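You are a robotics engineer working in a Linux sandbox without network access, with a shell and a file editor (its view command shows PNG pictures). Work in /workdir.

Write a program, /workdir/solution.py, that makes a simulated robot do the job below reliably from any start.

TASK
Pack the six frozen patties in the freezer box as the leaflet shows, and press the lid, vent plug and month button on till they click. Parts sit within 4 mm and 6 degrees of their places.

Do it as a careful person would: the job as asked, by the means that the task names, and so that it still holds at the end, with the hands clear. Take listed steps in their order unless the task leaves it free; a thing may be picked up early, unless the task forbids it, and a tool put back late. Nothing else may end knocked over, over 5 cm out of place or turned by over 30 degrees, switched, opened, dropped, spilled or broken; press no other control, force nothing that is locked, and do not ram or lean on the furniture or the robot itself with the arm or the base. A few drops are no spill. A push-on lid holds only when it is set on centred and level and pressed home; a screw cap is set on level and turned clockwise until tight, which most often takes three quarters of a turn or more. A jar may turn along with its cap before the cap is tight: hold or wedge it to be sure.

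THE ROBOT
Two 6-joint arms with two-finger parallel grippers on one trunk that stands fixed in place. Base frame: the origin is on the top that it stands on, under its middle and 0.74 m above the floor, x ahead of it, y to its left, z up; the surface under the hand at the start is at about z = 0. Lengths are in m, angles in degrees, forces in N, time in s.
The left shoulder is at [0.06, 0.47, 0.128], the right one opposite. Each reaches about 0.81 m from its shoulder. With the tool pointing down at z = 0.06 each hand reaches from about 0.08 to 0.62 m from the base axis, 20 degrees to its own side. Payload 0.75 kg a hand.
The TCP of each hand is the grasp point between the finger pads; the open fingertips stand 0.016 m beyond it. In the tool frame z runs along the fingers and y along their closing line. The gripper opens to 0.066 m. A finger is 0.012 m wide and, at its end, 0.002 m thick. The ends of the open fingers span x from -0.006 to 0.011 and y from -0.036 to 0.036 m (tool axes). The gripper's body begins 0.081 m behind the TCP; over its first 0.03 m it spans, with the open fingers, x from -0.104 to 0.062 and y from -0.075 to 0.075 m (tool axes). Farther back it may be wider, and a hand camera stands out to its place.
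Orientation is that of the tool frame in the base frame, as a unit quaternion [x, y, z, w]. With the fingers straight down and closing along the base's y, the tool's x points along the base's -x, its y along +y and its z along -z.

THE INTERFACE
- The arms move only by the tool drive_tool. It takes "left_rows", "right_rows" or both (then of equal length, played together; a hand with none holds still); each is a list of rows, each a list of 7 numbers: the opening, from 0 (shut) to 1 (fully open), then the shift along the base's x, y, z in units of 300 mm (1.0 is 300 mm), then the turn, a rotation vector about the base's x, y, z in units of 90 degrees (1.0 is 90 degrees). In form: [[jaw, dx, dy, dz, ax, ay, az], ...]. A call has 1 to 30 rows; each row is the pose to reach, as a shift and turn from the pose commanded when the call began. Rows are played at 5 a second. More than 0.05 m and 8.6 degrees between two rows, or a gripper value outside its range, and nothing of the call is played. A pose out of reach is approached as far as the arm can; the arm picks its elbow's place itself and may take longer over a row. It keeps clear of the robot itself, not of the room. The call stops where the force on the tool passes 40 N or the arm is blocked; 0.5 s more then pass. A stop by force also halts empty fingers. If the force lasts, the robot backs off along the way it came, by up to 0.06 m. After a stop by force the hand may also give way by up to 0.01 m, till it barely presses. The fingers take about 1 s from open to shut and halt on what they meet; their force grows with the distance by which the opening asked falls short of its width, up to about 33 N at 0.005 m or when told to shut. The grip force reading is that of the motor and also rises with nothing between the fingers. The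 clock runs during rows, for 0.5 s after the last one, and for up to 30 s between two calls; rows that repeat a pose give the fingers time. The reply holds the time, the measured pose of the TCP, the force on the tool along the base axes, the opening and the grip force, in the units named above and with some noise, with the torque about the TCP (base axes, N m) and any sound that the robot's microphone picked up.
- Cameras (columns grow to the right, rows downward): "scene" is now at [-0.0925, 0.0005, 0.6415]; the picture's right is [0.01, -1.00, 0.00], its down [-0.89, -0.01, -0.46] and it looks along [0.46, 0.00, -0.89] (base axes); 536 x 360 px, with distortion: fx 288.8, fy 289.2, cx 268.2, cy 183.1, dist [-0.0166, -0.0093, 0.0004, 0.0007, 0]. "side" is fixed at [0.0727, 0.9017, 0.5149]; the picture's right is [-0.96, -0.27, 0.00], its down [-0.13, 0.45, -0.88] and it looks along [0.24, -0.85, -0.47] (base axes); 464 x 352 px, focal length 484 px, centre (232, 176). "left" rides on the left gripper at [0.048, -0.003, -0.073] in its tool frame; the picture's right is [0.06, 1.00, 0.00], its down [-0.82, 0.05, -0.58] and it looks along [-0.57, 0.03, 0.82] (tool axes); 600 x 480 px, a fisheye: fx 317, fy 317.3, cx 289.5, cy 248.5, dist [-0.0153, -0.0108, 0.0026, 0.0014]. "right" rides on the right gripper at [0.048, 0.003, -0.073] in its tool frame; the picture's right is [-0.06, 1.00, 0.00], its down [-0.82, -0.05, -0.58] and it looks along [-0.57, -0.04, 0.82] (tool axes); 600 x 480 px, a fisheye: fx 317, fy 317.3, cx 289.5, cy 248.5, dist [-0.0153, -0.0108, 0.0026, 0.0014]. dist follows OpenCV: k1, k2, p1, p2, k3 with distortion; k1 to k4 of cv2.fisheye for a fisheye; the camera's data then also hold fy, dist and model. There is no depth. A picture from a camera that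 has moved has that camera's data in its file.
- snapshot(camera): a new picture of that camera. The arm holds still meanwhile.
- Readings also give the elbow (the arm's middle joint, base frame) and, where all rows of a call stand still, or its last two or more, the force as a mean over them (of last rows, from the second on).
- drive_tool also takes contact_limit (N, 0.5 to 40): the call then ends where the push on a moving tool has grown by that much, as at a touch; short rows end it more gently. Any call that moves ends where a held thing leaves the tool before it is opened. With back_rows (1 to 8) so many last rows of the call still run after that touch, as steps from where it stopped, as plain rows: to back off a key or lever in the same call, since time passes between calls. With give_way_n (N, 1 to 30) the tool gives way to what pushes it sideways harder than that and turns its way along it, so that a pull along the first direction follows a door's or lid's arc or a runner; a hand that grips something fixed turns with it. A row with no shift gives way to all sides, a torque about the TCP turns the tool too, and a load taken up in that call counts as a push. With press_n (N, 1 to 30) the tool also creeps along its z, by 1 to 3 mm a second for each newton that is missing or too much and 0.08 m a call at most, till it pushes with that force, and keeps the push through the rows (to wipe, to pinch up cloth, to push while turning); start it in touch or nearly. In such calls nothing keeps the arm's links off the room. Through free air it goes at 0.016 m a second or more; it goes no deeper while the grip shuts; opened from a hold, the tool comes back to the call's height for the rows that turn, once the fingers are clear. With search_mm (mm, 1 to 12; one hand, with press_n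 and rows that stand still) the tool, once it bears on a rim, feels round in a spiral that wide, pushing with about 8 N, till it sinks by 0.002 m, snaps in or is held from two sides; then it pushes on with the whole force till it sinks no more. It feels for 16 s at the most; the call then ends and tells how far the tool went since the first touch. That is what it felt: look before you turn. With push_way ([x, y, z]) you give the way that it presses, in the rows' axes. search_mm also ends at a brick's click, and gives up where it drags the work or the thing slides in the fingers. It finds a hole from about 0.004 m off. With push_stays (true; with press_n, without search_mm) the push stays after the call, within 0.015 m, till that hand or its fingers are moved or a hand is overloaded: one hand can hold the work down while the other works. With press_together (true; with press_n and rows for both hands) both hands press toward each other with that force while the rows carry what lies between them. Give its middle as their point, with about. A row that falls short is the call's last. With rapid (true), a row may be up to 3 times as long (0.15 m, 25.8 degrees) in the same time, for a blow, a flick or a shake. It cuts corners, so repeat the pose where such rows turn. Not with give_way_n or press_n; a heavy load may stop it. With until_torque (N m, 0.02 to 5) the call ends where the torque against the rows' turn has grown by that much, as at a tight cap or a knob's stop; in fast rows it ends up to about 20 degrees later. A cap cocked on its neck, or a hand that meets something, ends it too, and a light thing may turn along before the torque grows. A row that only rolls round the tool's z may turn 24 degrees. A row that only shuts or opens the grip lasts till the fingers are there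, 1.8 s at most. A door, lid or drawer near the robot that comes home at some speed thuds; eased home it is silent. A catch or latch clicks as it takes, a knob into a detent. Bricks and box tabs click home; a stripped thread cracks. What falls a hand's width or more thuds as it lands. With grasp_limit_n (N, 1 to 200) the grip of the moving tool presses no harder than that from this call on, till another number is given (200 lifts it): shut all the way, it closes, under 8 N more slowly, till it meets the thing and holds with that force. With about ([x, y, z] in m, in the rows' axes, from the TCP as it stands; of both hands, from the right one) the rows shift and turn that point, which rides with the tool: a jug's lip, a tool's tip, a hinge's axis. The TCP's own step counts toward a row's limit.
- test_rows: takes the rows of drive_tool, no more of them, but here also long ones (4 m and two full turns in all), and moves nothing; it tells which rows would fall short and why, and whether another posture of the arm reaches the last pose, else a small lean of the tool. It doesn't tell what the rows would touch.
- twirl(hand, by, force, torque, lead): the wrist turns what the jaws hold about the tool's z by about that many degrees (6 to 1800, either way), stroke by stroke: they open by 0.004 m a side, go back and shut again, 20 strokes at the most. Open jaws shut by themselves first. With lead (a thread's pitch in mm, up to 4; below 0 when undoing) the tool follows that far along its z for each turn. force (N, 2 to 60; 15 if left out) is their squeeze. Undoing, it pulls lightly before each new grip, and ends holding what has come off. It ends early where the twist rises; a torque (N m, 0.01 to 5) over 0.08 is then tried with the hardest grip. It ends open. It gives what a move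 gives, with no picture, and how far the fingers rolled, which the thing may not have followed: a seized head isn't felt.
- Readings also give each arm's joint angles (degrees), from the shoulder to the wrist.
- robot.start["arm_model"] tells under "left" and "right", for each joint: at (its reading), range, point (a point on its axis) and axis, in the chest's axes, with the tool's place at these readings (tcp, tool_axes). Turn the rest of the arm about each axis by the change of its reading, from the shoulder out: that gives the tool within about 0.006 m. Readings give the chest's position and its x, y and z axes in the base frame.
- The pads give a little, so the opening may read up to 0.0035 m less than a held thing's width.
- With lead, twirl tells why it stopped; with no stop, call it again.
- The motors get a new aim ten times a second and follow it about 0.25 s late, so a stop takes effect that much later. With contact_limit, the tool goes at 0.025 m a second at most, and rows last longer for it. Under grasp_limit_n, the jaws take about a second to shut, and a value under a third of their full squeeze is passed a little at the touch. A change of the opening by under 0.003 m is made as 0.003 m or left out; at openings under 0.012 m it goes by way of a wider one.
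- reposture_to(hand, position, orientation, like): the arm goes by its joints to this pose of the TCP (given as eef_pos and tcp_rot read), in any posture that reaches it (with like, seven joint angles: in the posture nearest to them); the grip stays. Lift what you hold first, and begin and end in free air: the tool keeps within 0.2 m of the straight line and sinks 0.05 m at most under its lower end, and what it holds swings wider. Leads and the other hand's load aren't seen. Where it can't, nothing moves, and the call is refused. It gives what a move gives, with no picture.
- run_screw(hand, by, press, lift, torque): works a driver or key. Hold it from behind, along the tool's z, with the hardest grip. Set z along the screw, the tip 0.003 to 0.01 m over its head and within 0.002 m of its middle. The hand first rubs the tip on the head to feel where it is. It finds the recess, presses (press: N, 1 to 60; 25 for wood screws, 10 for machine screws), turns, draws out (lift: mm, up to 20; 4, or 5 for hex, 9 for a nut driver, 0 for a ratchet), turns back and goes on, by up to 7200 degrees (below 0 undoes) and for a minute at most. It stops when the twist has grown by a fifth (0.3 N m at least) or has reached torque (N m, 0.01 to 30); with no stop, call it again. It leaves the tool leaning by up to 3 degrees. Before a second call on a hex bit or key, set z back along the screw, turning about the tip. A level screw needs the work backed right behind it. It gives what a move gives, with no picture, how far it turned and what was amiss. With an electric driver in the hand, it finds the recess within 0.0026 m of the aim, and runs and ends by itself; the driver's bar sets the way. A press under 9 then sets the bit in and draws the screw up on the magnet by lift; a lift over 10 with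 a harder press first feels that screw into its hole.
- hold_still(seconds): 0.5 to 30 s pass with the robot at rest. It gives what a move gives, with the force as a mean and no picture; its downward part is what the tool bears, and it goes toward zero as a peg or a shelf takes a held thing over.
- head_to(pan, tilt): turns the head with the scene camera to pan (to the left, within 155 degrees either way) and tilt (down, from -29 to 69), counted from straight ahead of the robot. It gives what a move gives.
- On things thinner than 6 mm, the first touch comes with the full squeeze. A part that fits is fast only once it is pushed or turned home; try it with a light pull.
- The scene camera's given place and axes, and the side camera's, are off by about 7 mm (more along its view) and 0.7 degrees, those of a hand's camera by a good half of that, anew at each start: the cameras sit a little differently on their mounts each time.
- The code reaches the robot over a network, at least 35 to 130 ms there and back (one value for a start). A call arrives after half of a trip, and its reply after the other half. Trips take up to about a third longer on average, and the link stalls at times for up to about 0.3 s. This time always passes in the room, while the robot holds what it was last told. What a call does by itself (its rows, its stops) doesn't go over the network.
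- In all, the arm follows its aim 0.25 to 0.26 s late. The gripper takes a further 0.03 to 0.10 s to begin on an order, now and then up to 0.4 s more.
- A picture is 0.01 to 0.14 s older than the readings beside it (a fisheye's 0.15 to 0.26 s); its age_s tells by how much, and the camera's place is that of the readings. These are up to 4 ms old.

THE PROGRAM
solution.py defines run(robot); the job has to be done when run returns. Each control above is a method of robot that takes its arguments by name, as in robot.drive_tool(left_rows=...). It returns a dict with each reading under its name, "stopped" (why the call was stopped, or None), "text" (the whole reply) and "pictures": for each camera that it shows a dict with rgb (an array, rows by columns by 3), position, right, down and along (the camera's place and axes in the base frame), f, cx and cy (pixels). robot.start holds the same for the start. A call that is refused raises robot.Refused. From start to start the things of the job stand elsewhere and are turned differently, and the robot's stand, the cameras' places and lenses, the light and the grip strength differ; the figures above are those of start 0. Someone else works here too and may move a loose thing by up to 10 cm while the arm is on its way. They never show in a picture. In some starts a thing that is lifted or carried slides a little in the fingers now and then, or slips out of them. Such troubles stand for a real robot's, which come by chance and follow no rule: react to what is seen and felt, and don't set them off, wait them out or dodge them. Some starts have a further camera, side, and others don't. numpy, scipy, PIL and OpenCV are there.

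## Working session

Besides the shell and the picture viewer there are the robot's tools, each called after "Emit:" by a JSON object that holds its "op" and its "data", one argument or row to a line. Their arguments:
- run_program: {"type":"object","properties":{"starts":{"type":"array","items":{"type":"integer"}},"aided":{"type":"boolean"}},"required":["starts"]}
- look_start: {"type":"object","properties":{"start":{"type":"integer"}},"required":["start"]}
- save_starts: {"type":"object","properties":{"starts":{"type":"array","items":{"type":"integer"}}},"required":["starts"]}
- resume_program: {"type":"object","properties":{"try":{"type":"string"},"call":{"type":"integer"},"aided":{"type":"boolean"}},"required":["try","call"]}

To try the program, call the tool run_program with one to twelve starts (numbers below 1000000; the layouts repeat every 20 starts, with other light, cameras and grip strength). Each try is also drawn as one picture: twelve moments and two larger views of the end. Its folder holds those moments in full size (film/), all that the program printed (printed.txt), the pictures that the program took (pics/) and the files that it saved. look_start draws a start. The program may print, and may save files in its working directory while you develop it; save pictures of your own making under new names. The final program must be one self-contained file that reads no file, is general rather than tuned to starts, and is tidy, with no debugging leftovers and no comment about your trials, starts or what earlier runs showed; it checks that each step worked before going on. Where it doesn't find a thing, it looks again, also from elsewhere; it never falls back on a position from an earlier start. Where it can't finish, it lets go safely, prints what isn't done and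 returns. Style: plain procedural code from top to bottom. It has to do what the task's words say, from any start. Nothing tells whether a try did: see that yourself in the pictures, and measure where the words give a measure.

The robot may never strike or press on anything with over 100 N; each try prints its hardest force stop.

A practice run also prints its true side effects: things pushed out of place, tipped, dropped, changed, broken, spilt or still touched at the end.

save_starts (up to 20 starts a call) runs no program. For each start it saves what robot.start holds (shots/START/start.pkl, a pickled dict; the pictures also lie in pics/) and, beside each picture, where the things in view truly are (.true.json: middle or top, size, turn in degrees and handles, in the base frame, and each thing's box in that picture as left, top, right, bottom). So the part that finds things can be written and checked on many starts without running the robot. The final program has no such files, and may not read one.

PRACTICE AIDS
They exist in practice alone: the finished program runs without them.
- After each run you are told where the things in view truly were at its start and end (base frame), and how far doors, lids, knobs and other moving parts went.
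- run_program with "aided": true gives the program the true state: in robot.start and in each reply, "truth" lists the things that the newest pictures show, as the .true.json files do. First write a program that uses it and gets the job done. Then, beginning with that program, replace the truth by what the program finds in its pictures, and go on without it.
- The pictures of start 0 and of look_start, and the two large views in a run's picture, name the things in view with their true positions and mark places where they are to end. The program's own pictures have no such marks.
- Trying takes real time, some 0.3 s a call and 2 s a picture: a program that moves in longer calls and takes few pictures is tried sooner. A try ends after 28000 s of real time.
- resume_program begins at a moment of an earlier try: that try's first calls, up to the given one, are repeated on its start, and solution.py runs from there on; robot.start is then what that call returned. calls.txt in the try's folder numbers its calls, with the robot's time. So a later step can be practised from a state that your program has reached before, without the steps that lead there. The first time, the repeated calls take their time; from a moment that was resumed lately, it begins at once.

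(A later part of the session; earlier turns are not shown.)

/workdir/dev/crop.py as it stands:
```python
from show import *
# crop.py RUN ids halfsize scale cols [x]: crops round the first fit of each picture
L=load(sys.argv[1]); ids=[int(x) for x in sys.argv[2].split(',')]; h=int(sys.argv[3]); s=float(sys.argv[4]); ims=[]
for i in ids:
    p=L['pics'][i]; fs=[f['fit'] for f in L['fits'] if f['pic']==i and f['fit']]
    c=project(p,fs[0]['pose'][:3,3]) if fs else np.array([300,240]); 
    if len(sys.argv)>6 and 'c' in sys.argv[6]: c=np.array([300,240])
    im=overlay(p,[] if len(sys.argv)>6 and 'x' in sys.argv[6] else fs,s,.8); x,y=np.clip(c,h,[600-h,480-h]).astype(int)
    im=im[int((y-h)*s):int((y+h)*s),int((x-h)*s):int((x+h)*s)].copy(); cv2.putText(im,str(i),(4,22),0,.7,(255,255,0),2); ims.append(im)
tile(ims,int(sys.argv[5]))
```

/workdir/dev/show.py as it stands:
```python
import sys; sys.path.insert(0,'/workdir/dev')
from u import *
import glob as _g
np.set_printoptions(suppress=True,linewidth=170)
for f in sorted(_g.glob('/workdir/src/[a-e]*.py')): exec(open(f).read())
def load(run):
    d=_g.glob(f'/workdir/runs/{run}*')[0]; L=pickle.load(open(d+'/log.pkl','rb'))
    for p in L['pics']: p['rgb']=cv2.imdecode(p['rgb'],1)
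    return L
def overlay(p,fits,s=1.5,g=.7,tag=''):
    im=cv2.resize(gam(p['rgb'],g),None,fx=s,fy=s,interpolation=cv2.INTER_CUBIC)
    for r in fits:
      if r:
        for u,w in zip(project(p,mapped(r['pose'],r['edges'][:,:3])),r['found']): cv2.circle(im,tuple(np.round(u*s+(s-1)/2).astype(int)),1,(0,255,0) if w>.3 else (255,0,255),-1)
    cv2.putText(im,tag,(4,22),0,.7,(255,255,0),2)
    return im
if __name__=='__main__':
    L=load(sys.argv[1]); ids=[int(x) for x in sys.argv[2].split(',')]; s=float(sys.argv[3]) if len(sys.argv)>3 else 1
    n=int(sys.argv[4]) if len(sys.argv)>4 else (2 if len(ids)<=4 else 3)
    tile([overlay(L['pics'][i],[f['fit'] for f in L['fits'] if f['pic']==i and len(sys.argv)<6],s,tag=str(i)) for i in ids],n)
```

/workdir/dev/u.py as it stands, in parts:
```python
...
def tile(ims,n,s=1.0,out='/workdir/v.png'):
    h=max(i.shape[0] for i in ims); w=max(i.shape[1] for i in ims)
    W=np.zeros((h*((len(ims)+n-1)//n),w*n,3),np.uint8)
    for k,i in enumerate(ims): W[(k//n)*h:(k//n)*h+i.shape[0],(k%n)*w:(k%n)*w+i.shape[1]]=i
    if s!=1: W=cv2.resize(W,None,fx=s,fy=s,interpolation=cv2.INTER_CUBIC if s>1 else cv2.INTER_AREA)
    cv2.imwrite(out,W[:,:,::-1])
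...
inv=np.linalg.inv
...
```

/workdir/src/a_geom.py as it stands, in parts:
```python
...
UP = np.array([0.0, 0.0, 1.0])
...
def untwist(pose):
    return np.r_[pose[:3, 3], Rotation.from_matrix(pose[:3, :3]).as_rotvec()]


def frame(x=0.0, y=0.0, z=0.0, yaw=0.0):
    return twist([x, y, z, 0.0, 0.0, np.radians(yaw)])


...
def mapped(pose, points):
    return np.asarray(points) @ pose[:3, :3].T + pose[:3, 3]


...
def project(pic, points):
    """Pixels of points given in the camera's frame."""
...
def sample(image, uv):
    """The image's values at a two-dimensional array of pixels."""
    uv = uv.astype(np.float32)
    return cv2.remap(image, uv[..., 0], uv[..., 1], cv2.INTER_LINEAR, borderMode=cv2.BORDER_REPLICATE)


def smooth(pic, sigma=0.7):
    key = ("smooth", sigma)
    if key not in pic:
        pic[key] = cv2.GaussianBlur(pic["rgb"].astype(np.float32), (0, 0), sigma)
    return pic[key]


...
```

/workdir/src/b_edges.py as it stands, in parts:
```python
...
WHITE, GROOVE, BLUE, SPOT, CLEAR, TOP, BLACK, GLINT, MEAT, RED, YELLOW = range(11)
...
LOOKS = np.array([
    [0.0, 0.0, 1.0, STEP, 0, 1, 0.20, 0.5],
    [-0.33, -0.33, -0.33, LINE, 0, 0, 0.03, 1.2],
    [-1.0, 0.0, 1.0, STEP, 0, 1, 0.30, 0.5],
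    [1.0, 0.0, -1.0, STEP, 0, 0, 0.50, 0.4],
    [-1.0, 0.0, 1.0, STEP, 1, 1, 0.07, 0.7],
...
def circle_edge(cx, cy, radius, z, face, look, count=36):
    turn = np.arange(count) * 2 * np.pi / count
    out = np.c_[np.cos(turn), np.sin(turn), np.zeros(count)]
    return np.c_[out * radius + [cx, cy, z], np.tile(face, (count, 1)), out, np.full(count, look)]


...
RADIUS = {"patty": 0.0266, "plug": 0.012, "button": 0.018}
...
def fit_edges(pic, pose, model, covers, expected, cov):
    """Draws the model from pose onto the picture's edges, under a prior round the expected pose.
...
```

View /workdir/v2.png

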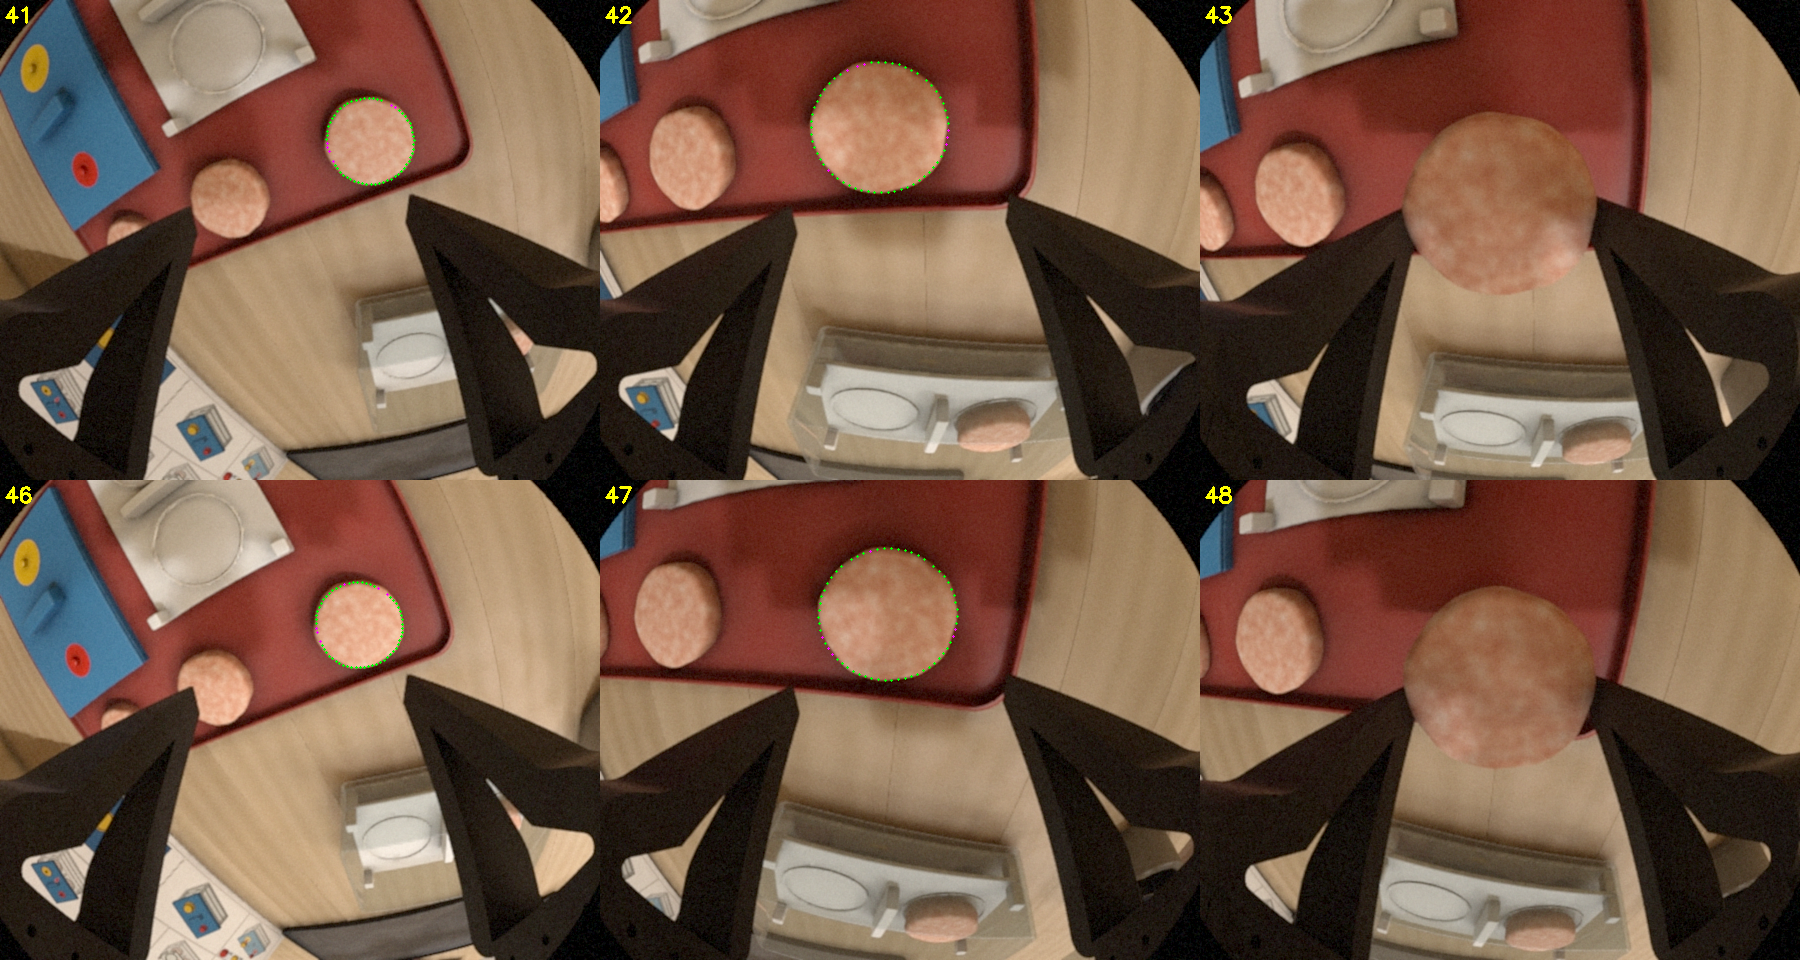

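View /workdir/v.png

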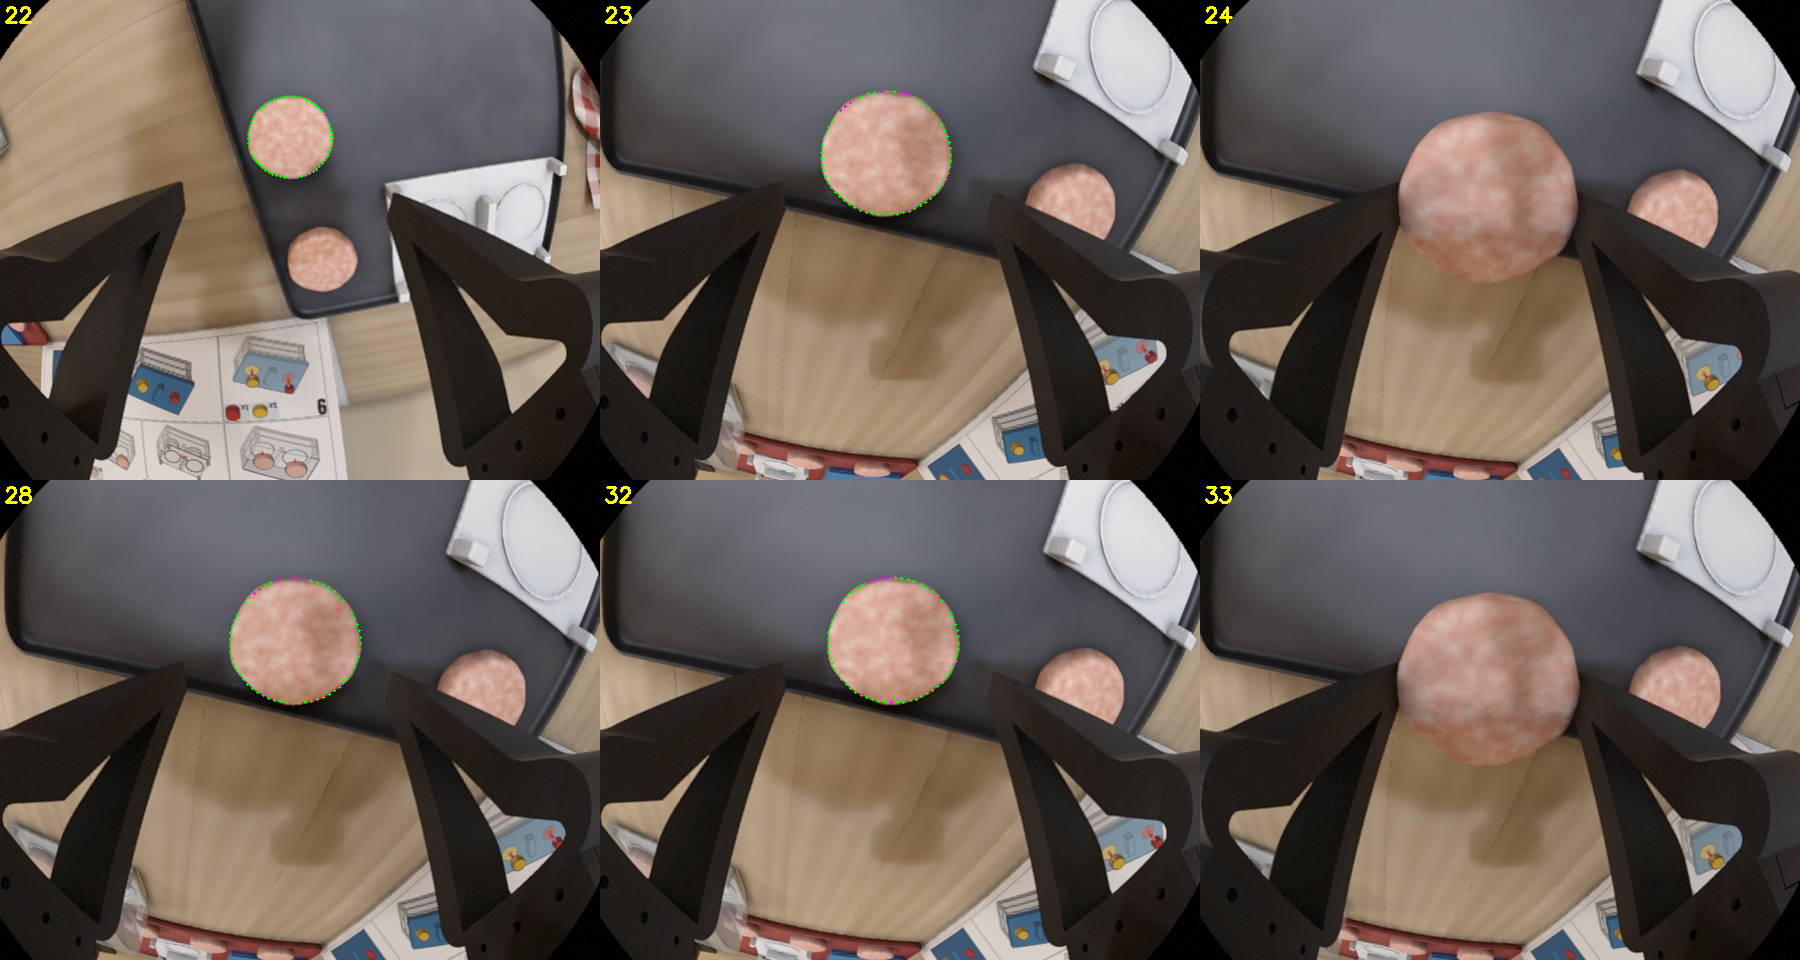

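```bash
cd /workdir && head -12 runs/012_start102/printed.txt | cut -c1-170; cat > dev/st.py <<'E'
from show import *
for run in sys.argv[1:]:
    L=load(run)
    for h,a in L['arms'].items():
        print(run,h,'joints',np.round(np.degrees(a['state'][:6]),1),'tool',np.round(a['state'][6:9]*1e3,1),np.round(np.degrees(a['state'][9:12]),1),'z',round(a['state'][12]*1e3,1),'mount-stated',np.round(untwist(inv(a['stated mount'])@a['mount'])*([1e3]*3+[57.3]*3),1), 'sd',np.round(np.degrees(np.sqrt(np.diag(a['cov'])[:6])),2))
E
python3 dev/st.py 011 012_start101 012_start102 012_start103 012_start105 012_start107 012_start119; python3 dev/show.py 012_start102 0,1 1.3 2
```

```text
  fingers 1.00
  fingers 0.98
===== survey [21.1, 6] 
  [2] scene
  [3] box 0.96 n251 at [217.1  15.4  73. ] -10.5 moved [  1.1 -10.5   0.   -2. ] true [0.209, 0.017] z0.0 y-8.0 t0
   > survey leaflet [0.524 0.057] lid[ 443 -303] rack[308 407] rack[445 410] rack[ 305 -310] patty[248 270] patty[453 272] patty[350 270] patty[ 248 -173] patty[ 350 -173
===== pack [39.4, 12] ('rack', [0.308, 0.407])
  [4] box 1.00 n214 at [216.7  13.6  73. ] -11.0 moved [-0.4 -1.8 -0.  -0.5] true [0.209, 0.017] z0.0 y-8.0 t0
  [5] rack 0.83 n234 at [300.1 407.1   3.7] -92.6 moved [-7.4 -0.4  1.7 -2.6] true [0.295, 0.408] z0.004 y-90.0 t0
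  [6] rack 0.80 n173 at [299.4 405.8   4.2] -92.3 moved [-0.6 -1.3  0.5  0.2] true [0.295, 0.408] z0.004 y-90.0 t0
   > lower z 0.0272 miss [-1.  -1.4 -0.2 -0.2 -0.   0. ] F [-3.   0.2  8. ] 0.0002
   > grasp left yaw -3 wrist 13 room 0.119 opening 0.0072 
011 right joints [ 0.2 -0.4  0.6 -1.4  1.2 -0.4] tool [ 1.3 -0.2 -0.3] [-0.2 -0.9 -0.7] z 0.3 mount-stated [-0.3  4.9 -9.7 -0.   0.   0. ] sd [0.21 0.18 0.21 0.1  0.16 0.96]
011 left joints [-0.3 -0.2  0.3  1.   0.9  0.3] tool [-0.7  0.5  0. ] [-0.3 -0.5 -0.4] z 0.2 mount-stated [ 0.8  5.5  5.1 -0.   0.   0. ] sd [0.25 0.24 0.31 0.11 0.2  0.96]
012_start101 right joints [-0.2 -0.2 -0.3  0.2  0.8 -0.2] tool [ 0.7 -0.1  0.6] [ 0.4 -0.5 -0.3] z -0.2 mount-stated [ 1.6  1.5  5.3 -0.  -0.  -0. ] sd [0.24 0.23 0.3  0.12 0.2  0.97]
012_start101 left joints [-0.6 -0.2  0.1  2.4 -1.  -0.1] tool [ 0.9 -0.5 -0.2] [-0.1  0.   0.1] z -0.2 mount-stated [-2.9  0.  -4.6  0.   0.   0. ] sd [0.23 0.21 0.27 0.11 0.19 0.96]
012_start102 right joints [ 0.5  0.4  0.  -0.7 -0.   0. ] tool [-0.4  0.1  0.1] [0.3 0.3 0.1] z -0.1 mount-stated [-4.4 -4.8  4.6 -0.  -0.   0. ] sd [0.74 0.66 0.74 0.82 0.84 1.19]
012_start102 left joints [-1.6 -0.7 -0.   4.4 -0.3 -0. ] tool [ 0.  -0.6  0.8] [-0.2 -0.   0.1] z -0.7 mount-stated [0.8 2.3 1.4 0.  0.  0.1] sd [0.28 0.26 0.32 0.12 0.23 0.97]
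012_start103 right joints [ 2.1  0.7 -0.6 -4.7  0.8  1.4] tool [1.  0.3 1.1] [-0.  -0.4  2. ] z -0.3 mount-stated [-1.3  2.4 -5.1 -0.  -0.  -0. ] sd [0.28 0.3  0.31 0.1  0.18 0.97]
012_start103 left joints [-0.2  0.1 -0.3  0.4 -0.9 -0.2] tool [ 1.1 -0.5 -0.3] [-0.1  0.   0.2] z -0.1 mount-stated [-0.  -0.2 -8.6  0.   0.  -0. ] sd [0.27 0.21 0.28 0.08 0.19 0.95]
012_start105 right joints [0. 0. 0. 0. 0. 0.] tool [0. 0. 0.] [0. 0. 0.] z 0.0 mount-stated [ 0.1 -0.5 -0.5 -0.  -0.  -0.1] sd [1.2 1.2 1.2 1.2 1.2 1.2]
012_start105 left joints [ 0.4 -0.6  0.3 -1.6 -3.1 -0.9] tool [ 1.1  0.3 -0.1] [0.2 0.3 1.3] z -0.0 mount-stated [-4.3  2.6 -0.2  0.  -0.   0. ] sd [0.26 0.21 0.27 0.11 0.19 0.95]
012_start107 right joints [ 0.4 -0.1 -0.1 -1.9  1.  -0.8] tool [ 0.5  0.2 -0.2] [ 0.2 -0.  -1.3] z -0.4 mount-stated [ 0.7  6.8  4.5 -0.   0.  -0. ] sd [0.21 0.2  0.27 0.09 0.2  0.95]
012_start107 left joints [-0.3 -0.4  0.5  0.8  2.7  0. ] tool [ 0.5  0.1 -0.3] [ 0.1  0.2 -0. ] z -0.2 mount-stated [-0.4  3.3  6.5  0.   0.  -0. ] sd [0.23 0.21 0.27 0.11 0.19 0.95]
012_start119 right joints [0. 0. 0. 0. 0. 0.] tool [0. 0. 0.] [0. 0. 0.] z 0.0 mount-stated [ 3.5  1.7  5.3 -0.   0.  -0.1] sd [1.2 1.2 1.2 1.2 1.2 1.2]
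012_start119 left joints [-0.2 -0.6  0.1  0.9  0.   0.5] tool [0.2 0.2 1. ] [-0.5 -0.5 -0.7] z -0.7 mount-stated [ 0.6 -0.4  2.2 -0.   0.   0.1] sd [0.34 0.26 0.36 0.15 0.27 0.97]
```

View /workdir/v.png

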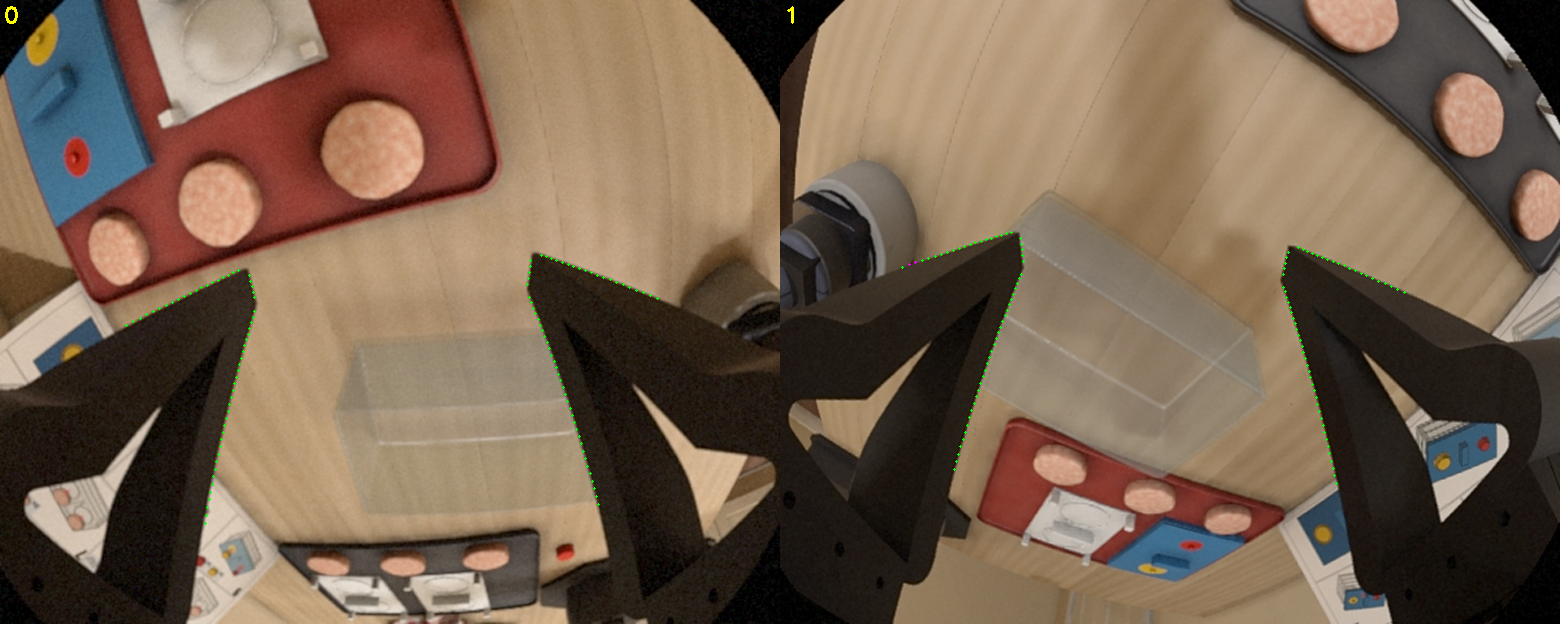

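```bash
cd /workdir && sed -n 1,52p runs/012_start103/printed.txt | cut -c1-200; sed -n 132,160p runs/012_start103/printed.txt | cut -c1-200; python3 - <<'E'
import sys; sys.path.insert(0,'dev')
from show import *
L=load('011')
for d in L['drive']:
    if 'set_jaw' in d['by'] and 330<d['call']<430: print(d['call'],d['op'],d['t'],d['F'],d['by'])
E
grep -n -E "^ *(33[6-9]|34[01]) " runs/011_start0/calls.txt | cut -c1-250; python3 dev/crop.py 012_start107 105,106,107,108,113,114,115,116 90 2.5 4; mv v.png v2.png; python3 dev/crop.py 012_start107 105,106,107,108,113,114,115,116 90 2.5 4 x
```

```text
  fingers 0.98
  fingers 1.00
===== survey [19.0, 6] 
  [2] scene
  [3] box 0.91 n216 at [269.8 184.3  73. ] 44.2 moved [-11.   -7.9   0.    1.3] true [0.265, 0.182] z0.0 y43.0 t0
   > survey leaflet [0.504 0.152] lid[ 425 -203] rack[290 500] rack[428 502] rack[ 288 -210] patty[230 365] patty[330 365] patty[430 365] patty[233 -75] patty[330 -73] patty[433 -70] plug[203 420] but
===== bring_box [34.0, 11] 
  [4] box 0.99 n198 at [269.4 182.6  73. ] 44.2 moved [-0.5 -1.7 -0.  -0. ] true [0.265, 0.182] z0.0 y43.0 t0
  [5] box 0.97 n172 at [270.2 180.9  73. ] 44.2 moved [ 0.8 -1.7 -0.  -0. ] true [0.265, 0.182] z0.0 y43.0 t0
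   > lower z 0.0710 miss [-0.5 -0.2 -0.6 -0.1 -0.1 -0.2] F [ 0.9 -1.2  3.7] 0.0006
   > grasp left yaw 44 wrist 97 room 0.113 opening 0.0027 
   > lower z 0.0687 miss [-0.6 -0.4 -1.5 -0.   0.   0.2] F [ 0.2 -2.1  2.9] 0.0015
   > release opening 0.0147 
  [6] box 0.87 n217 at [191.3  46.8  73. ] -0.2 moved [ 0.5  1.5 -0.  -0. ] true [0.186, 0.047] z0.0 y-2.0 t0
   > bring_box ease 0.017 
===== pack [94.3, 40] ('rack', [0.29, 0.5])
  [7] box 0.85 n216 at [191.2  46.9  73. ] -0.2 moved [-0.1  0.1 -0.  -0. ] true [0.186, 0.047] z0.0 y-2.0 t0
  [8] rack 0.80 n221 at [297.2 502.9   3.8] -88.3 moved [7.2 2.9 1.8 1.7] true [0.294, 0.504] z0.004 y-90.0 t0
  [9] rack 0.81 n174 at [297.7 503.    4.1] -88.1 moved [0.5 0.1 0.3 0.2] true [0.294, 0.504] z0.004 y-90.0 t0
   > lower z 0.0271 miss [ 0.4  0.1 -0.3 -0.   0.   0. ] F [0.5 0.2 5.3] 0.0003
   > grasp left yaw 2 wrist -6 room 0.113 opening 0.0072 
  [10] held rack 0.72 n131 at [-8.9  0.1 22.6] change [-0.9  0.1  0.1  0.   0.5 -0.1]
  [11] held rack 0.75 n130 at [-9.   0.1 22.4] change [-0.  -0.1 -0.1  0.1 -0.3  0.1]
  [11] box 0.98 n101 at [190.7  47.2  73. ] 0.0 moved [-0.5  0.2  0.1  0.3] true [0.186, 0.047] z0.0 y-2.0 t0
  [12] held rack 0.75 n130 at [-9.   0.1 22.4] change [ 0. -0. -0.  0. -0.  0.]
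  [12] box 0.98 n97 at [190.9  47.3  73.1] -0.0 moved [ 0.2  0.1  0.  -0.1] true [0.186, 0.047] z0.0 y-2.0 t0
  [13] held rack 0.75 n130 at [-9.   0.1 22.4] change [-0.  0.  0.  0. -0.  0.]
   > lower z 0.0894 miss [ 0.2  0.5 -1.7  0.1 -0.1 -0. ] F [-0.6 -1.2  2.4] 0.0017
   > lower z 0.0255 miss [ 0.3  0.7 -2.  -0.1 -0.  -0.1] F [-0.7  0.2 12.6] 0.002
   > release opening 0.0192 
  [14] rack 0.79 n239 at [189.9  46.7   4.8] 180.0 moved [-0.7  0.1  0.7 -0. ] true [0.185, 0.047] z0.004 y178.0 t0
off rack [-1.  -0.6  0.7]
===== pack [185.4, 91] ('patty', [0.23, 0.365])
  [15] patty 1.00 n60 at [235.7 363.7   2.3] 0.0 moved [ 5.7 -1.3  0.3  0. ] true [0.232, 0.365] z0.004 y-90.0 t0
  [16] patty 0.98 n60 at [235.5 364.7   3.4] -0.0 moved [-0.2  1.   1.1 -0. ] true [0.232, 0.365] z0.004 y-90.0 t0
   > lower z 0.0274 miss [ 1.4 -0.1 -0.2 -0.  -0.  -0.2] F [ 0.8 -1.5  4.2] 0.0002
   > grasp left yaw -80 wrist -49 room 0.053 opening 0.0528 
  [17] held patty 0.80 n49 at [ 1.9 -0.2 22.8] change [-0.9 -0.2 -0.8  0.  -0.1 -0. ]
STOPPED [220.8, 110] stopped in row 3 (left hand): the held thing left the tool; the commanded pose is now the measured one
TROUBLE the patty slipped out of the fingers
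===== survey [223.9, 112] 
  [18] scene
  [19] box 0.78 n246 at [191.4  48.   73. ] -0.6 moved [-6.4 -5.5  0.   1. ] true [0.186, 0.047] z0.0 y-2.0 t0
   > survey leaflet [ 0.251 -0.111] rack[433 505] patty[335 367] patty[235 -73] patty[435 367] patty[235 370] plug[208 422] button[ 195 -255] 
===== pack [243.3, 119] ('patty', [0.235, -0.073])
  [20] patty 0.97 n60 at [217.9 -68.8   2.1] 0.0 moved [-17.1   3.7   0.1   0. ] true [0.233, -0.073] z0.004 y110.0 t0
  [21] patty 0.97 n60 at [223.9 -71.9   1.7] 0.0 moved [ 6.  -3.1 -0.4  0. ] true [0.233, -0.073] z0.004 y110.0 t0
   > lower z 0.0257 miss [-0.3 -0.4  0.2 -0.2  0.1 -0.1] F [0.4 0.6 2.9] -0.0002
   > grasp right yaw 90 wrist 23 room -0.017 opening 0.0526 
  [22] held patty 0.66 n50 at [ 4.1  0.1 20.3] change [ 1.3  0.1 -2.1 -0.  -0.3  0. ]
  [23] held patty 0.82 n50 at [ 4.2  0.3 20.1] change [ 0.1  0.3 -0.2 -0.  -0.1  0. ]
  [23] rack 0.89 n103 at [178.2  46.3   3.9] -179.2 moved [-13.3  -1.8  -0.1   1.4] true [0.185, 0.047] z0.004 y178.0 t0
  [57] box 0.85 n246 at [189.5  47.6  73.1] -0.6 moved [ 0.6 -5.8  0.1  0.7] true [0.184, 0.048] z0.0 y-1.0 t0
  [58] scene
  [59] box 0.65 n246 at [189.3  47.3  73. ] -0.7 moved [-10.5  -8.6  -0.    0.5] true [0.184, 0.048] z0.0 y-1.0 t0
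   > survey leaflet [ 0.275 -0.106] rack[ 278 -208] plug[203 422] button[ 188 -255] 
===== pack [778.1, 387] ('rack', [0.278, -0.208])
  [60] box 0.96 n209 at [176.   46.7  73.1] -0.4 moved [-13.3  -0.6   0.1   0.3] true [0.184, 0.048] z0.0 y-1.0 t0
  [61] rack 0.81 n234 at [ 285.4 -213.7    1.7] -88.5 moved [ 7.9 -6.2 -0.3  1.5] true [0.293, -0.212] z0.004 y-90.0 t0
  [62] rack 0.75 n174 at [ 286.  -213.4    2.1] -88.8 moved [ 0.6  0.3  0.3 -0.2] true [0.293, -0.212] z0.004 y-90.0 t0
   > lower z 0.0251 miss [-0.4 -0.4 -0.1  0.  -0.  -0.1] F [ 0.  -0.8  4.2] 0.0001
   > grasp right yaw -179 wrist 134 room -0.051 opening 0.0073 
  [63] held rack 0.61 n128 at [-8.2 -0.1 22.8] change [-0.2 -0.1 -0.1  0.2 -0.7 -0.4]
  [64] held rack 0.55 n128 at [-8.6  0.2 24.1] change [-0.4  0.2  1.3 -0.1  2.1  0.3]
  [64] box 0.94 n104 at [175.4  46.8  73. ] -0.5 moved [-0.6  0.1 -0.1 -0.1] true [0.184, 0.048] z0.0 y-1.0 t0
  [65] held rack 0.56 n127 at [-8.4  0.3 24.1] change [ 0.2  0.1 -0.   0.2 -0.2  0.4]
  [65] box 0.87 n93 at [175.2  46.4  73.2] -0.6 moved [-0.2 -0.4  0.2 -0.1] true [0.184, 0.048] z0.0 y-1.0 t0
  [66] held rack 0.61 n127 at [-8.5  0.3 24.1] change [-0.1  0.   0.1 -0.   0.1 -0.1]
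   > lower z 0.0909 miss [ 0.5 -0.7  1.4 -0.2  0.   0.1] F [1.  3.2 3.3] -0.0014
   > lower z 0.0711 miss [ -0.8  -1.  -11.9  -0.2   0.1   0.1] F [ -3.6 -12.1  -1.5] 0.0119
  [67] held rack 0.55 n127 at [-8.5  0.4 24.1] change [-0.   0.   0.   0.   0.1 -0. ]
  [67] box 0.94 n101 at [175.3  46.6  73.2] -0.6 moved [ 0.   0.1 -0.  -0. ] true [0.184, 0.048] z0.0 y-1.0 t0
  [68] held rack 0.55 n127 at [-8.5  0.4 24.1] change [ 0.   0.   0.   0.  -0.   0.1]
  [68] box 0.93 n96 at [175.2  46.6  73.2] -0.6 moved [-0.  -0.   0.1 -0. ] true [0.184, 0.048] z0.0 y-1.0 t0
  [69] held rack 0.60 n126 at [-8.5  0.4 24.1] change [ 0.1  0.  -0.   0.  -0.1  0.1]
   > lower z 0.0909 miss [-0.1  0.4 -1.9 -0.2  0.2  0.1] F [0.9 3.4 2.8] 0.0019
   > lower z 0.0711 miss [-0.1 -0.3 -1.3 -0.2 -0.  -0.1] F [1.5 2.1 8. ] 0.0013
   > release opening 0.0193 
  [70] rack 0.78 n220 at [175.7  47.3  48.2] 179.7 moved [ 0.4  0.3 -0.1  0.2] true [0.184, 0.048] z0.048 y179.0 t0
off rack [ 0.5  0.7 -0.1]
===== survey [927.3, 464] 
337 0.0172 624.3 [-2.2  -0.42  7.63  0.24 -0.09  0.05] ['pack', 'pick', 'f', 'grasp', 'set_jaw']
338 0.0211 625.6 [ 0.05  0.14  7.42  0.04 -0.03  0.02] ['_run_code', '<module>', 'run', 'put_back', 'set_jaw']
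368 0.0172 698.6 [ 0.98 -0.01  5.24  0.28 -0.22  0.05] ['pack', 'pick', 'f', 'grasp', 'set_jaw']
369 0.0211 700.0 [2.03 0.58 6.4  0.01 0.22 0.02] ['_run_code', '<module>', 'run', 'put_back', 'set_jaw']
394 0.0168 765.1 [0.43 0.47 7.52 0.16 0.   0.02] ['pack', 'pick', 'f', 'grasp', 'set_jaw']
395 0.0211 766.3 [0.75 0.5  7.51 0.07 0.04 0.05] ['_run_code', '<module>', 'run', 'put_back', 'set_jaw']
420 0.0073 828.7 [ 1.46  0.84  4.96  0.01  0.41 -0.05] ['pack', 'pick', 'f', 'grasp', 'set_jaw']
336:336 618.3 s drive_tool
337:337 624.3 s drive_tool
338:338 625.6 s drive_tool
339:339 627.4 s drive_tool
340:340 629.4 s drive_tool
341:341 632.2 s drive_tool
```

View /workdir/v2.png

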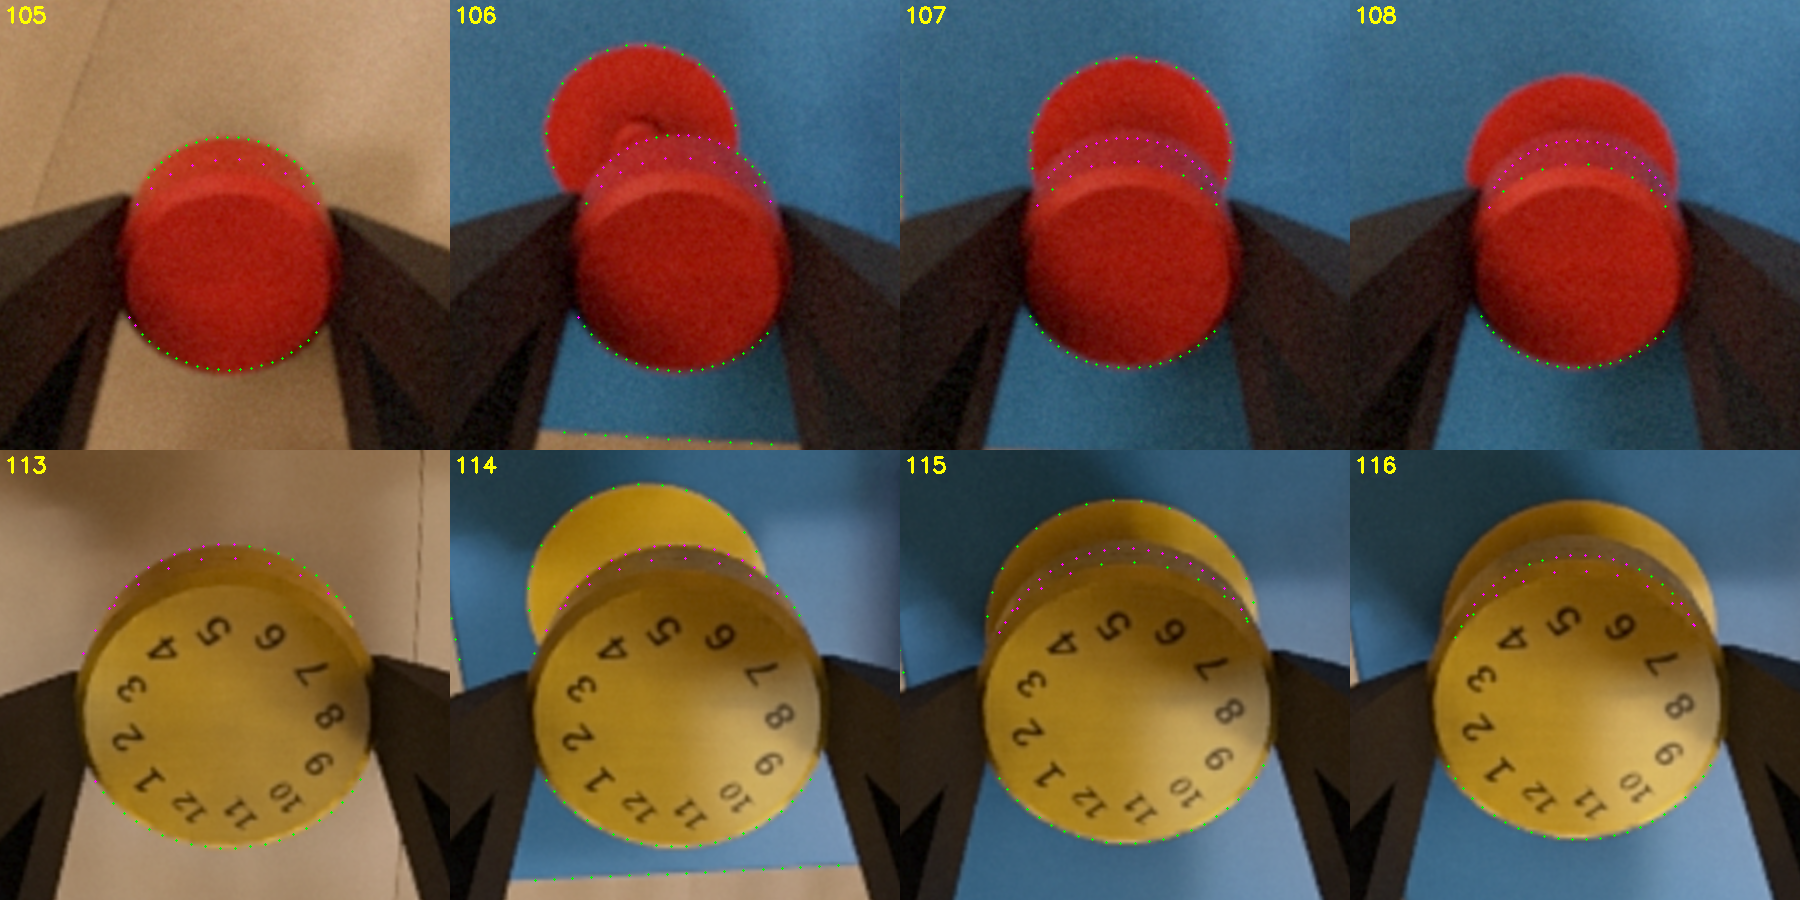

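View /workdir/v.png

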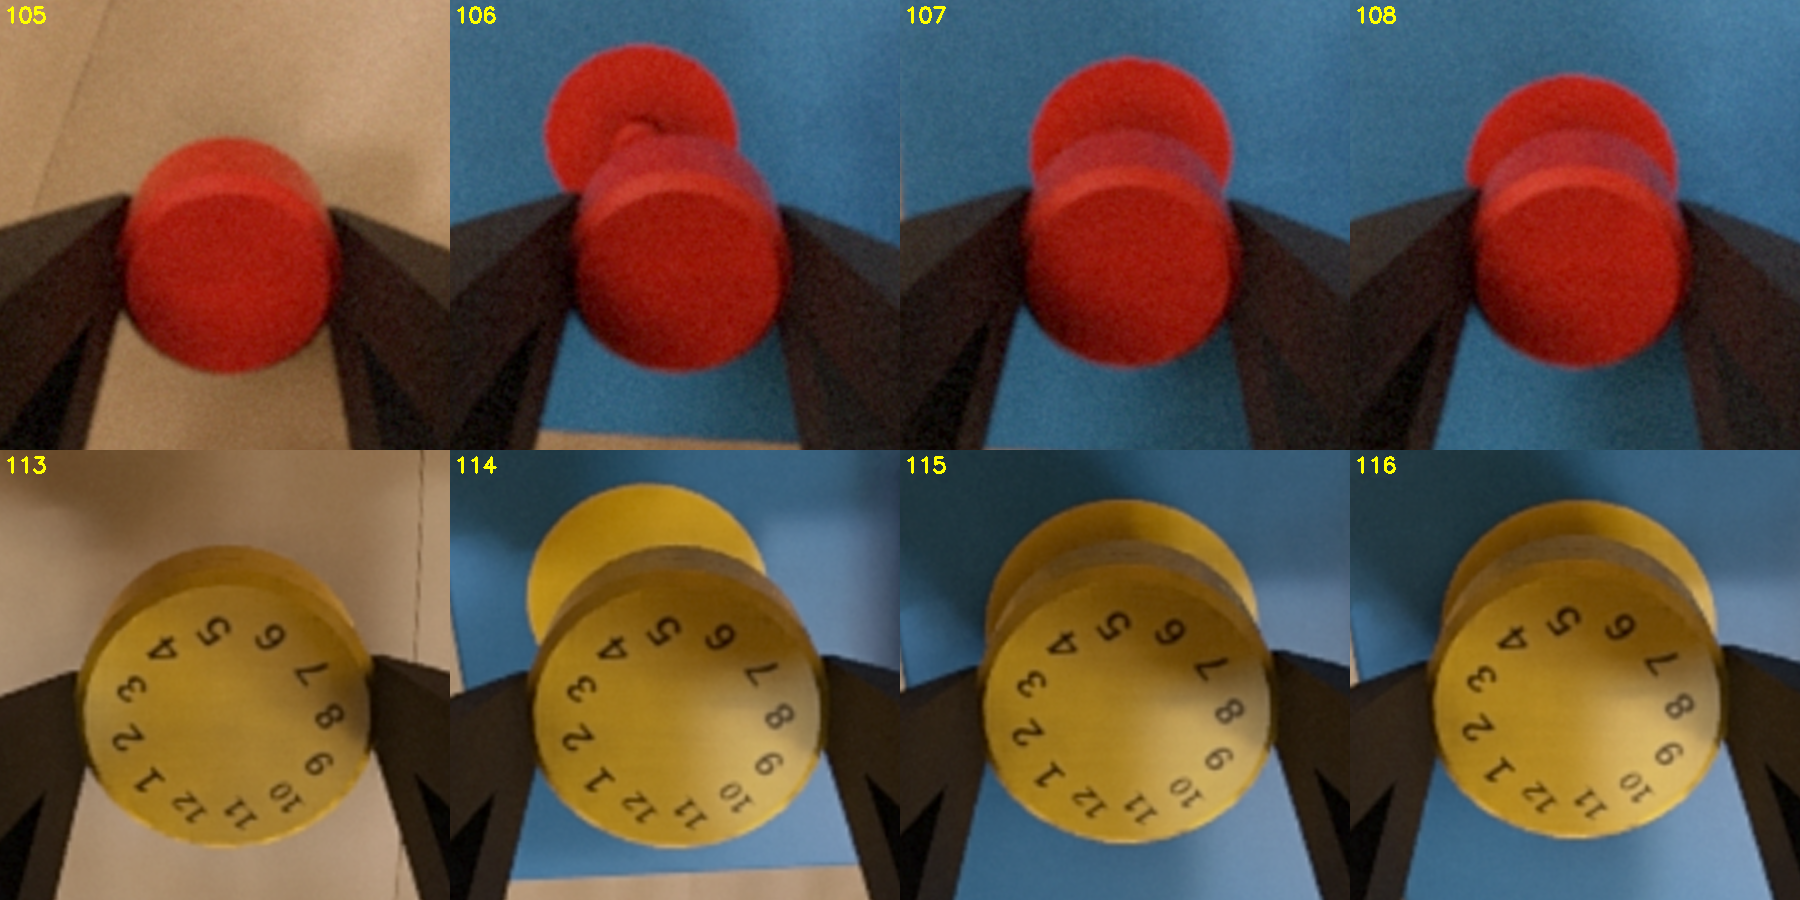

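```bash
cd /workdir && cat > dev/capgeo.py <<'E'
from show import *
rows=[]
for run in ['011','012_start101','012_start107']:
    L=load(run)
    for kind in ('plug','button'):
        g0=None
        for f in L['fits']:
            if f['what']!='held '+kind: continue
            p=L['pics'][f['pic']]; arm=pickle.loads(f['before']); tool=inv(arm['mount'])
            if g0 is None: g0=f['grip']
            R=RADIUS[kind]
            e=circle_edge(0,0,R,0.0145,UP,MEAT,72)
            LOOKS[MEAT,5]=0; LOOKS[MEAT,6]=0.08
            m={'edges':e,'solids':[]}
            ex=tool@g0@frame(z=-0.0015)
            fit=fit_edges(p,ex,m,[],ex,np.diag([.003,.003,.003,.001,.001,.001])**2)
            G=arm['mount']@fit['pose']
            # profile down the wall that faces the camera
            eye=inv(fit['pose'])[:3,3]; a0=np.arctan2(eye[1],eye[0]); a=a0+np.linspace(-.3,.3,15)
            zs=np.arange(0.017,-0.004,-0.00025)
            P=np.stack([R*np.cos(a)[None]+0*zs[:,None],R*np.sin(a)[None]+0*zs[:,None],zs[:,None]+0*a[None]],-1)
            c=sample(smooth(p,.5),project(p,mapped(fit['pose'],P))).mean(1)
            d=norm(c[2:]-c[:-2],axis=1); pk=[(round(zs[i+1]*1e3,2),int(d[i])) for i in range(1,len(d)-1) if d[i]>=d[i-1] and d[i]>d[i+1] and d[i]>4]
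            print(run,kind,f['pic'],'%.2f'%fit['share'],np.round(G[:3,3]*1e3,1),'was',np.round(f['grip'][:3,3]*1e3,1),[(float(a),b) for a,b in pk])
            im=overlay(p,[fit],3,.8); x,y=project(p,fit['pose'][:3,3]).astype(int); y+=15
            rows.append(im[(y-75)*3:(y+75)*3,(x-75)*3:(x+75)*3])
tile(rows[0::2],4)
E
python3 dev/capgeo.py; python3 - <<'E'
import json,glob
t=json.load(open(glob.glob('/workdir/shots/0/pics/*scene*.true.json')[0]))
for x in (t if isinstance(t,list) else t['things']):
    if x['name'] in('vent plug','month button','frozen patty'): print(x)
E
```

```text
011 plug 98 0.83 [ 2.2 -0.  20. ] was [ 2.4 -0.2 18.7] [(2.25, 12)]
011 plug 99 0.82 [ 2.1 -0.1 20.2] was [ 1.  -0.2 20.1] []
011 plug 100 0.88 [ 2.1 -0.1 20.2] was [ 0.3 -0.2 21.2] [(14.75, 4)]
011 plug 101 0.90 [ 2.1 -0.  20.2] was [ 0.1 -0.1 21.5] [(14.5, 6)]
011 button 106 1.00 [-0.9 -0.4 25.1] was [ 3.2 -0.  17.8] [(14.25, 6), (7.25, 6)]
011 button 107 0.99 [-0.8 -0.4 24.7] was [ 3.1 -0.2 18.1] [(14.5, 4), (13.75, 4)]
011 button 108 0.99 [-0.8 -0.3 24.7] was [ 1.9 -0.1 19.5] [(7.0, 6)]
011 button 109 0.89 [ 3.  -0.1 19.7] was [ 1.7 -0.1 19.9] [(14.5, 10)]
012_start101 plug 83 0.82 [ 2.  -0.1 20.1] was [ 2.2 -0.  18.9] [(14.75, 6), (2.25, 15)]
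012_start101 plug 84 0.85 [ 1.9 -0.1 20.3] was [ 1.8 -0.3 18.9] [(14.75, 5), (2.0, 4)]
012_start101 plug 85 0.85 [ 1.8 -0.1 20.5] was [ 0.4 -0.1 20.6] [(14.75, 9)]
012_start101 plug 86 0.85 [ 1.9 -0.1 20.4] was [-0.6 -0.  21.9] [(14.75, 9)]
012_start101 button 91 0.99 [-0.5 -0.2 25.6] was [ 3.6  0.1 18.7] [(14.5, 15), (7.0, 4)]
012_start101 button 92 0.99 [-0.3 -0.1 25.1] was [ 3.6  0.1 18.8] []
012_start101 button 93 0.99 [-0.3 -0.1 25.1] was [ 2.1  0.  20.6] [(7.0, 6)]
012_start101 button 94 1.00 [-0.3 -0.1 25.1] was [ 1.8  0.1 21.1] [(14.5, 4), (7.0, 6)]
012_start107 plug 105 0.79 [ 3.1  0.  18.8] was [ 3.   0.1 18.3] [(14.75, 4), (2.5, 11)]
012_start107 plug 106 0.99 [-1.9  0.2 26.1] was [ 3.3  0.1 17.2] [(14.25, 12), (7.5, 4)]
012_start107 plug 107 0.97 [-1.9  0.3 26.1] was [ 1.7  0.1 19.2] [(14.25, 10), (7.5, 5)]
012_start107 plug 108 0.82 [ 2.9 -0.  19.2] was [ 1.1  0.1 20.2] [(14.75, 8), (1.75, 4)]
012_start107 button 113 0.94 [-1.3 -0.1 31.6] was [ 2.7  0.1 23.8] [(14.25, 5)]
012_start107 button 114 0.83 [ 2.   0.1 26.5] was [ 2.5  0.2 24.3] [(1.75, 13)]
012_start107 button 115 0.96 [-1.2 -0.1 31. ] was [ 1.   0.  26.3] []
012_start107 button 116 0.97 [-1.2 -0.1 30.9] was [-1.2  0.1 29.3] []
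{'name': 'frozen patty', 'centre': [0.282, 0.219, 0.012], 'size': [0.054, 0.053, 0.016], 'yaw': -90.0, 'tilt': 0, 'foot_top_z': [0.004, 0.02], 'box': [174, 157, 196, 178]}
{'name': 'frozen patty', 'centre': [0.382, 0.219, 0.012], 'size': [0.054, 0.053, 0.016], 'yaw': 40.0, 'tilt': 0, 'foot_top_z': [0.004, 0.02], 'box': [180, 127, 201, 145]}
{'name': 'frozen patty', 'centre': [0.482, 0.219, 0.012], 'size': [0.054, 0.053, 0.016], 'yaw': -20.0, 'tilt': 0, 'foot_top_z': [0.004, 0.02], 'box': [185, 99, 205, 117]}
{'name': 'frozen patty', 'centre': [0.282, -0.219, 0.012], 'size': [0.054, 0.053, 0.016], 'yaw': 110.0, 'tilt': 0, 'foot_top_z': [0.004, 0.02], 'box': [345, 159, 367, 180]}
{'name': 'frozen patty', 'centre': [0.382, -0.219, 0.012], 'size': [0.054, 0.053, 0.016], 'yaw': 50.0, 'tilt': 0, 'foot_top_z': [0.004, 0.02], 'box': [341, 128, 362, 147]}
{'name': 'frozen patty', 'centre': [0.482, -0.219, 0.012], 'size': [0.054, 0.053, 0.016], 'yaw': -180.0, 'tilt': 0, 'foot_top_z': [0.004, 0.02], 'box': [337, 101, 357, 118]}
{'name': 'vent plug', 'centre': [0.152, 0.235, 0.007], 'size': [0.024, 0.024, 0.014], 'yaw': -84.0, 'tilt': 0, 'foot_top_z': [0.0, 0.015], 'box': [165, 210, 177, 222]}
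{'name': 'month button', 'centre': [0.037, -0.278, 0.007], 'size': [0.036, 0.036, 0.014], 'yaw': 132.0, 'tilt': 0, 'foot_top_z': [0.0, 0.015], 'box': [388, 259, 408, 278]}
```

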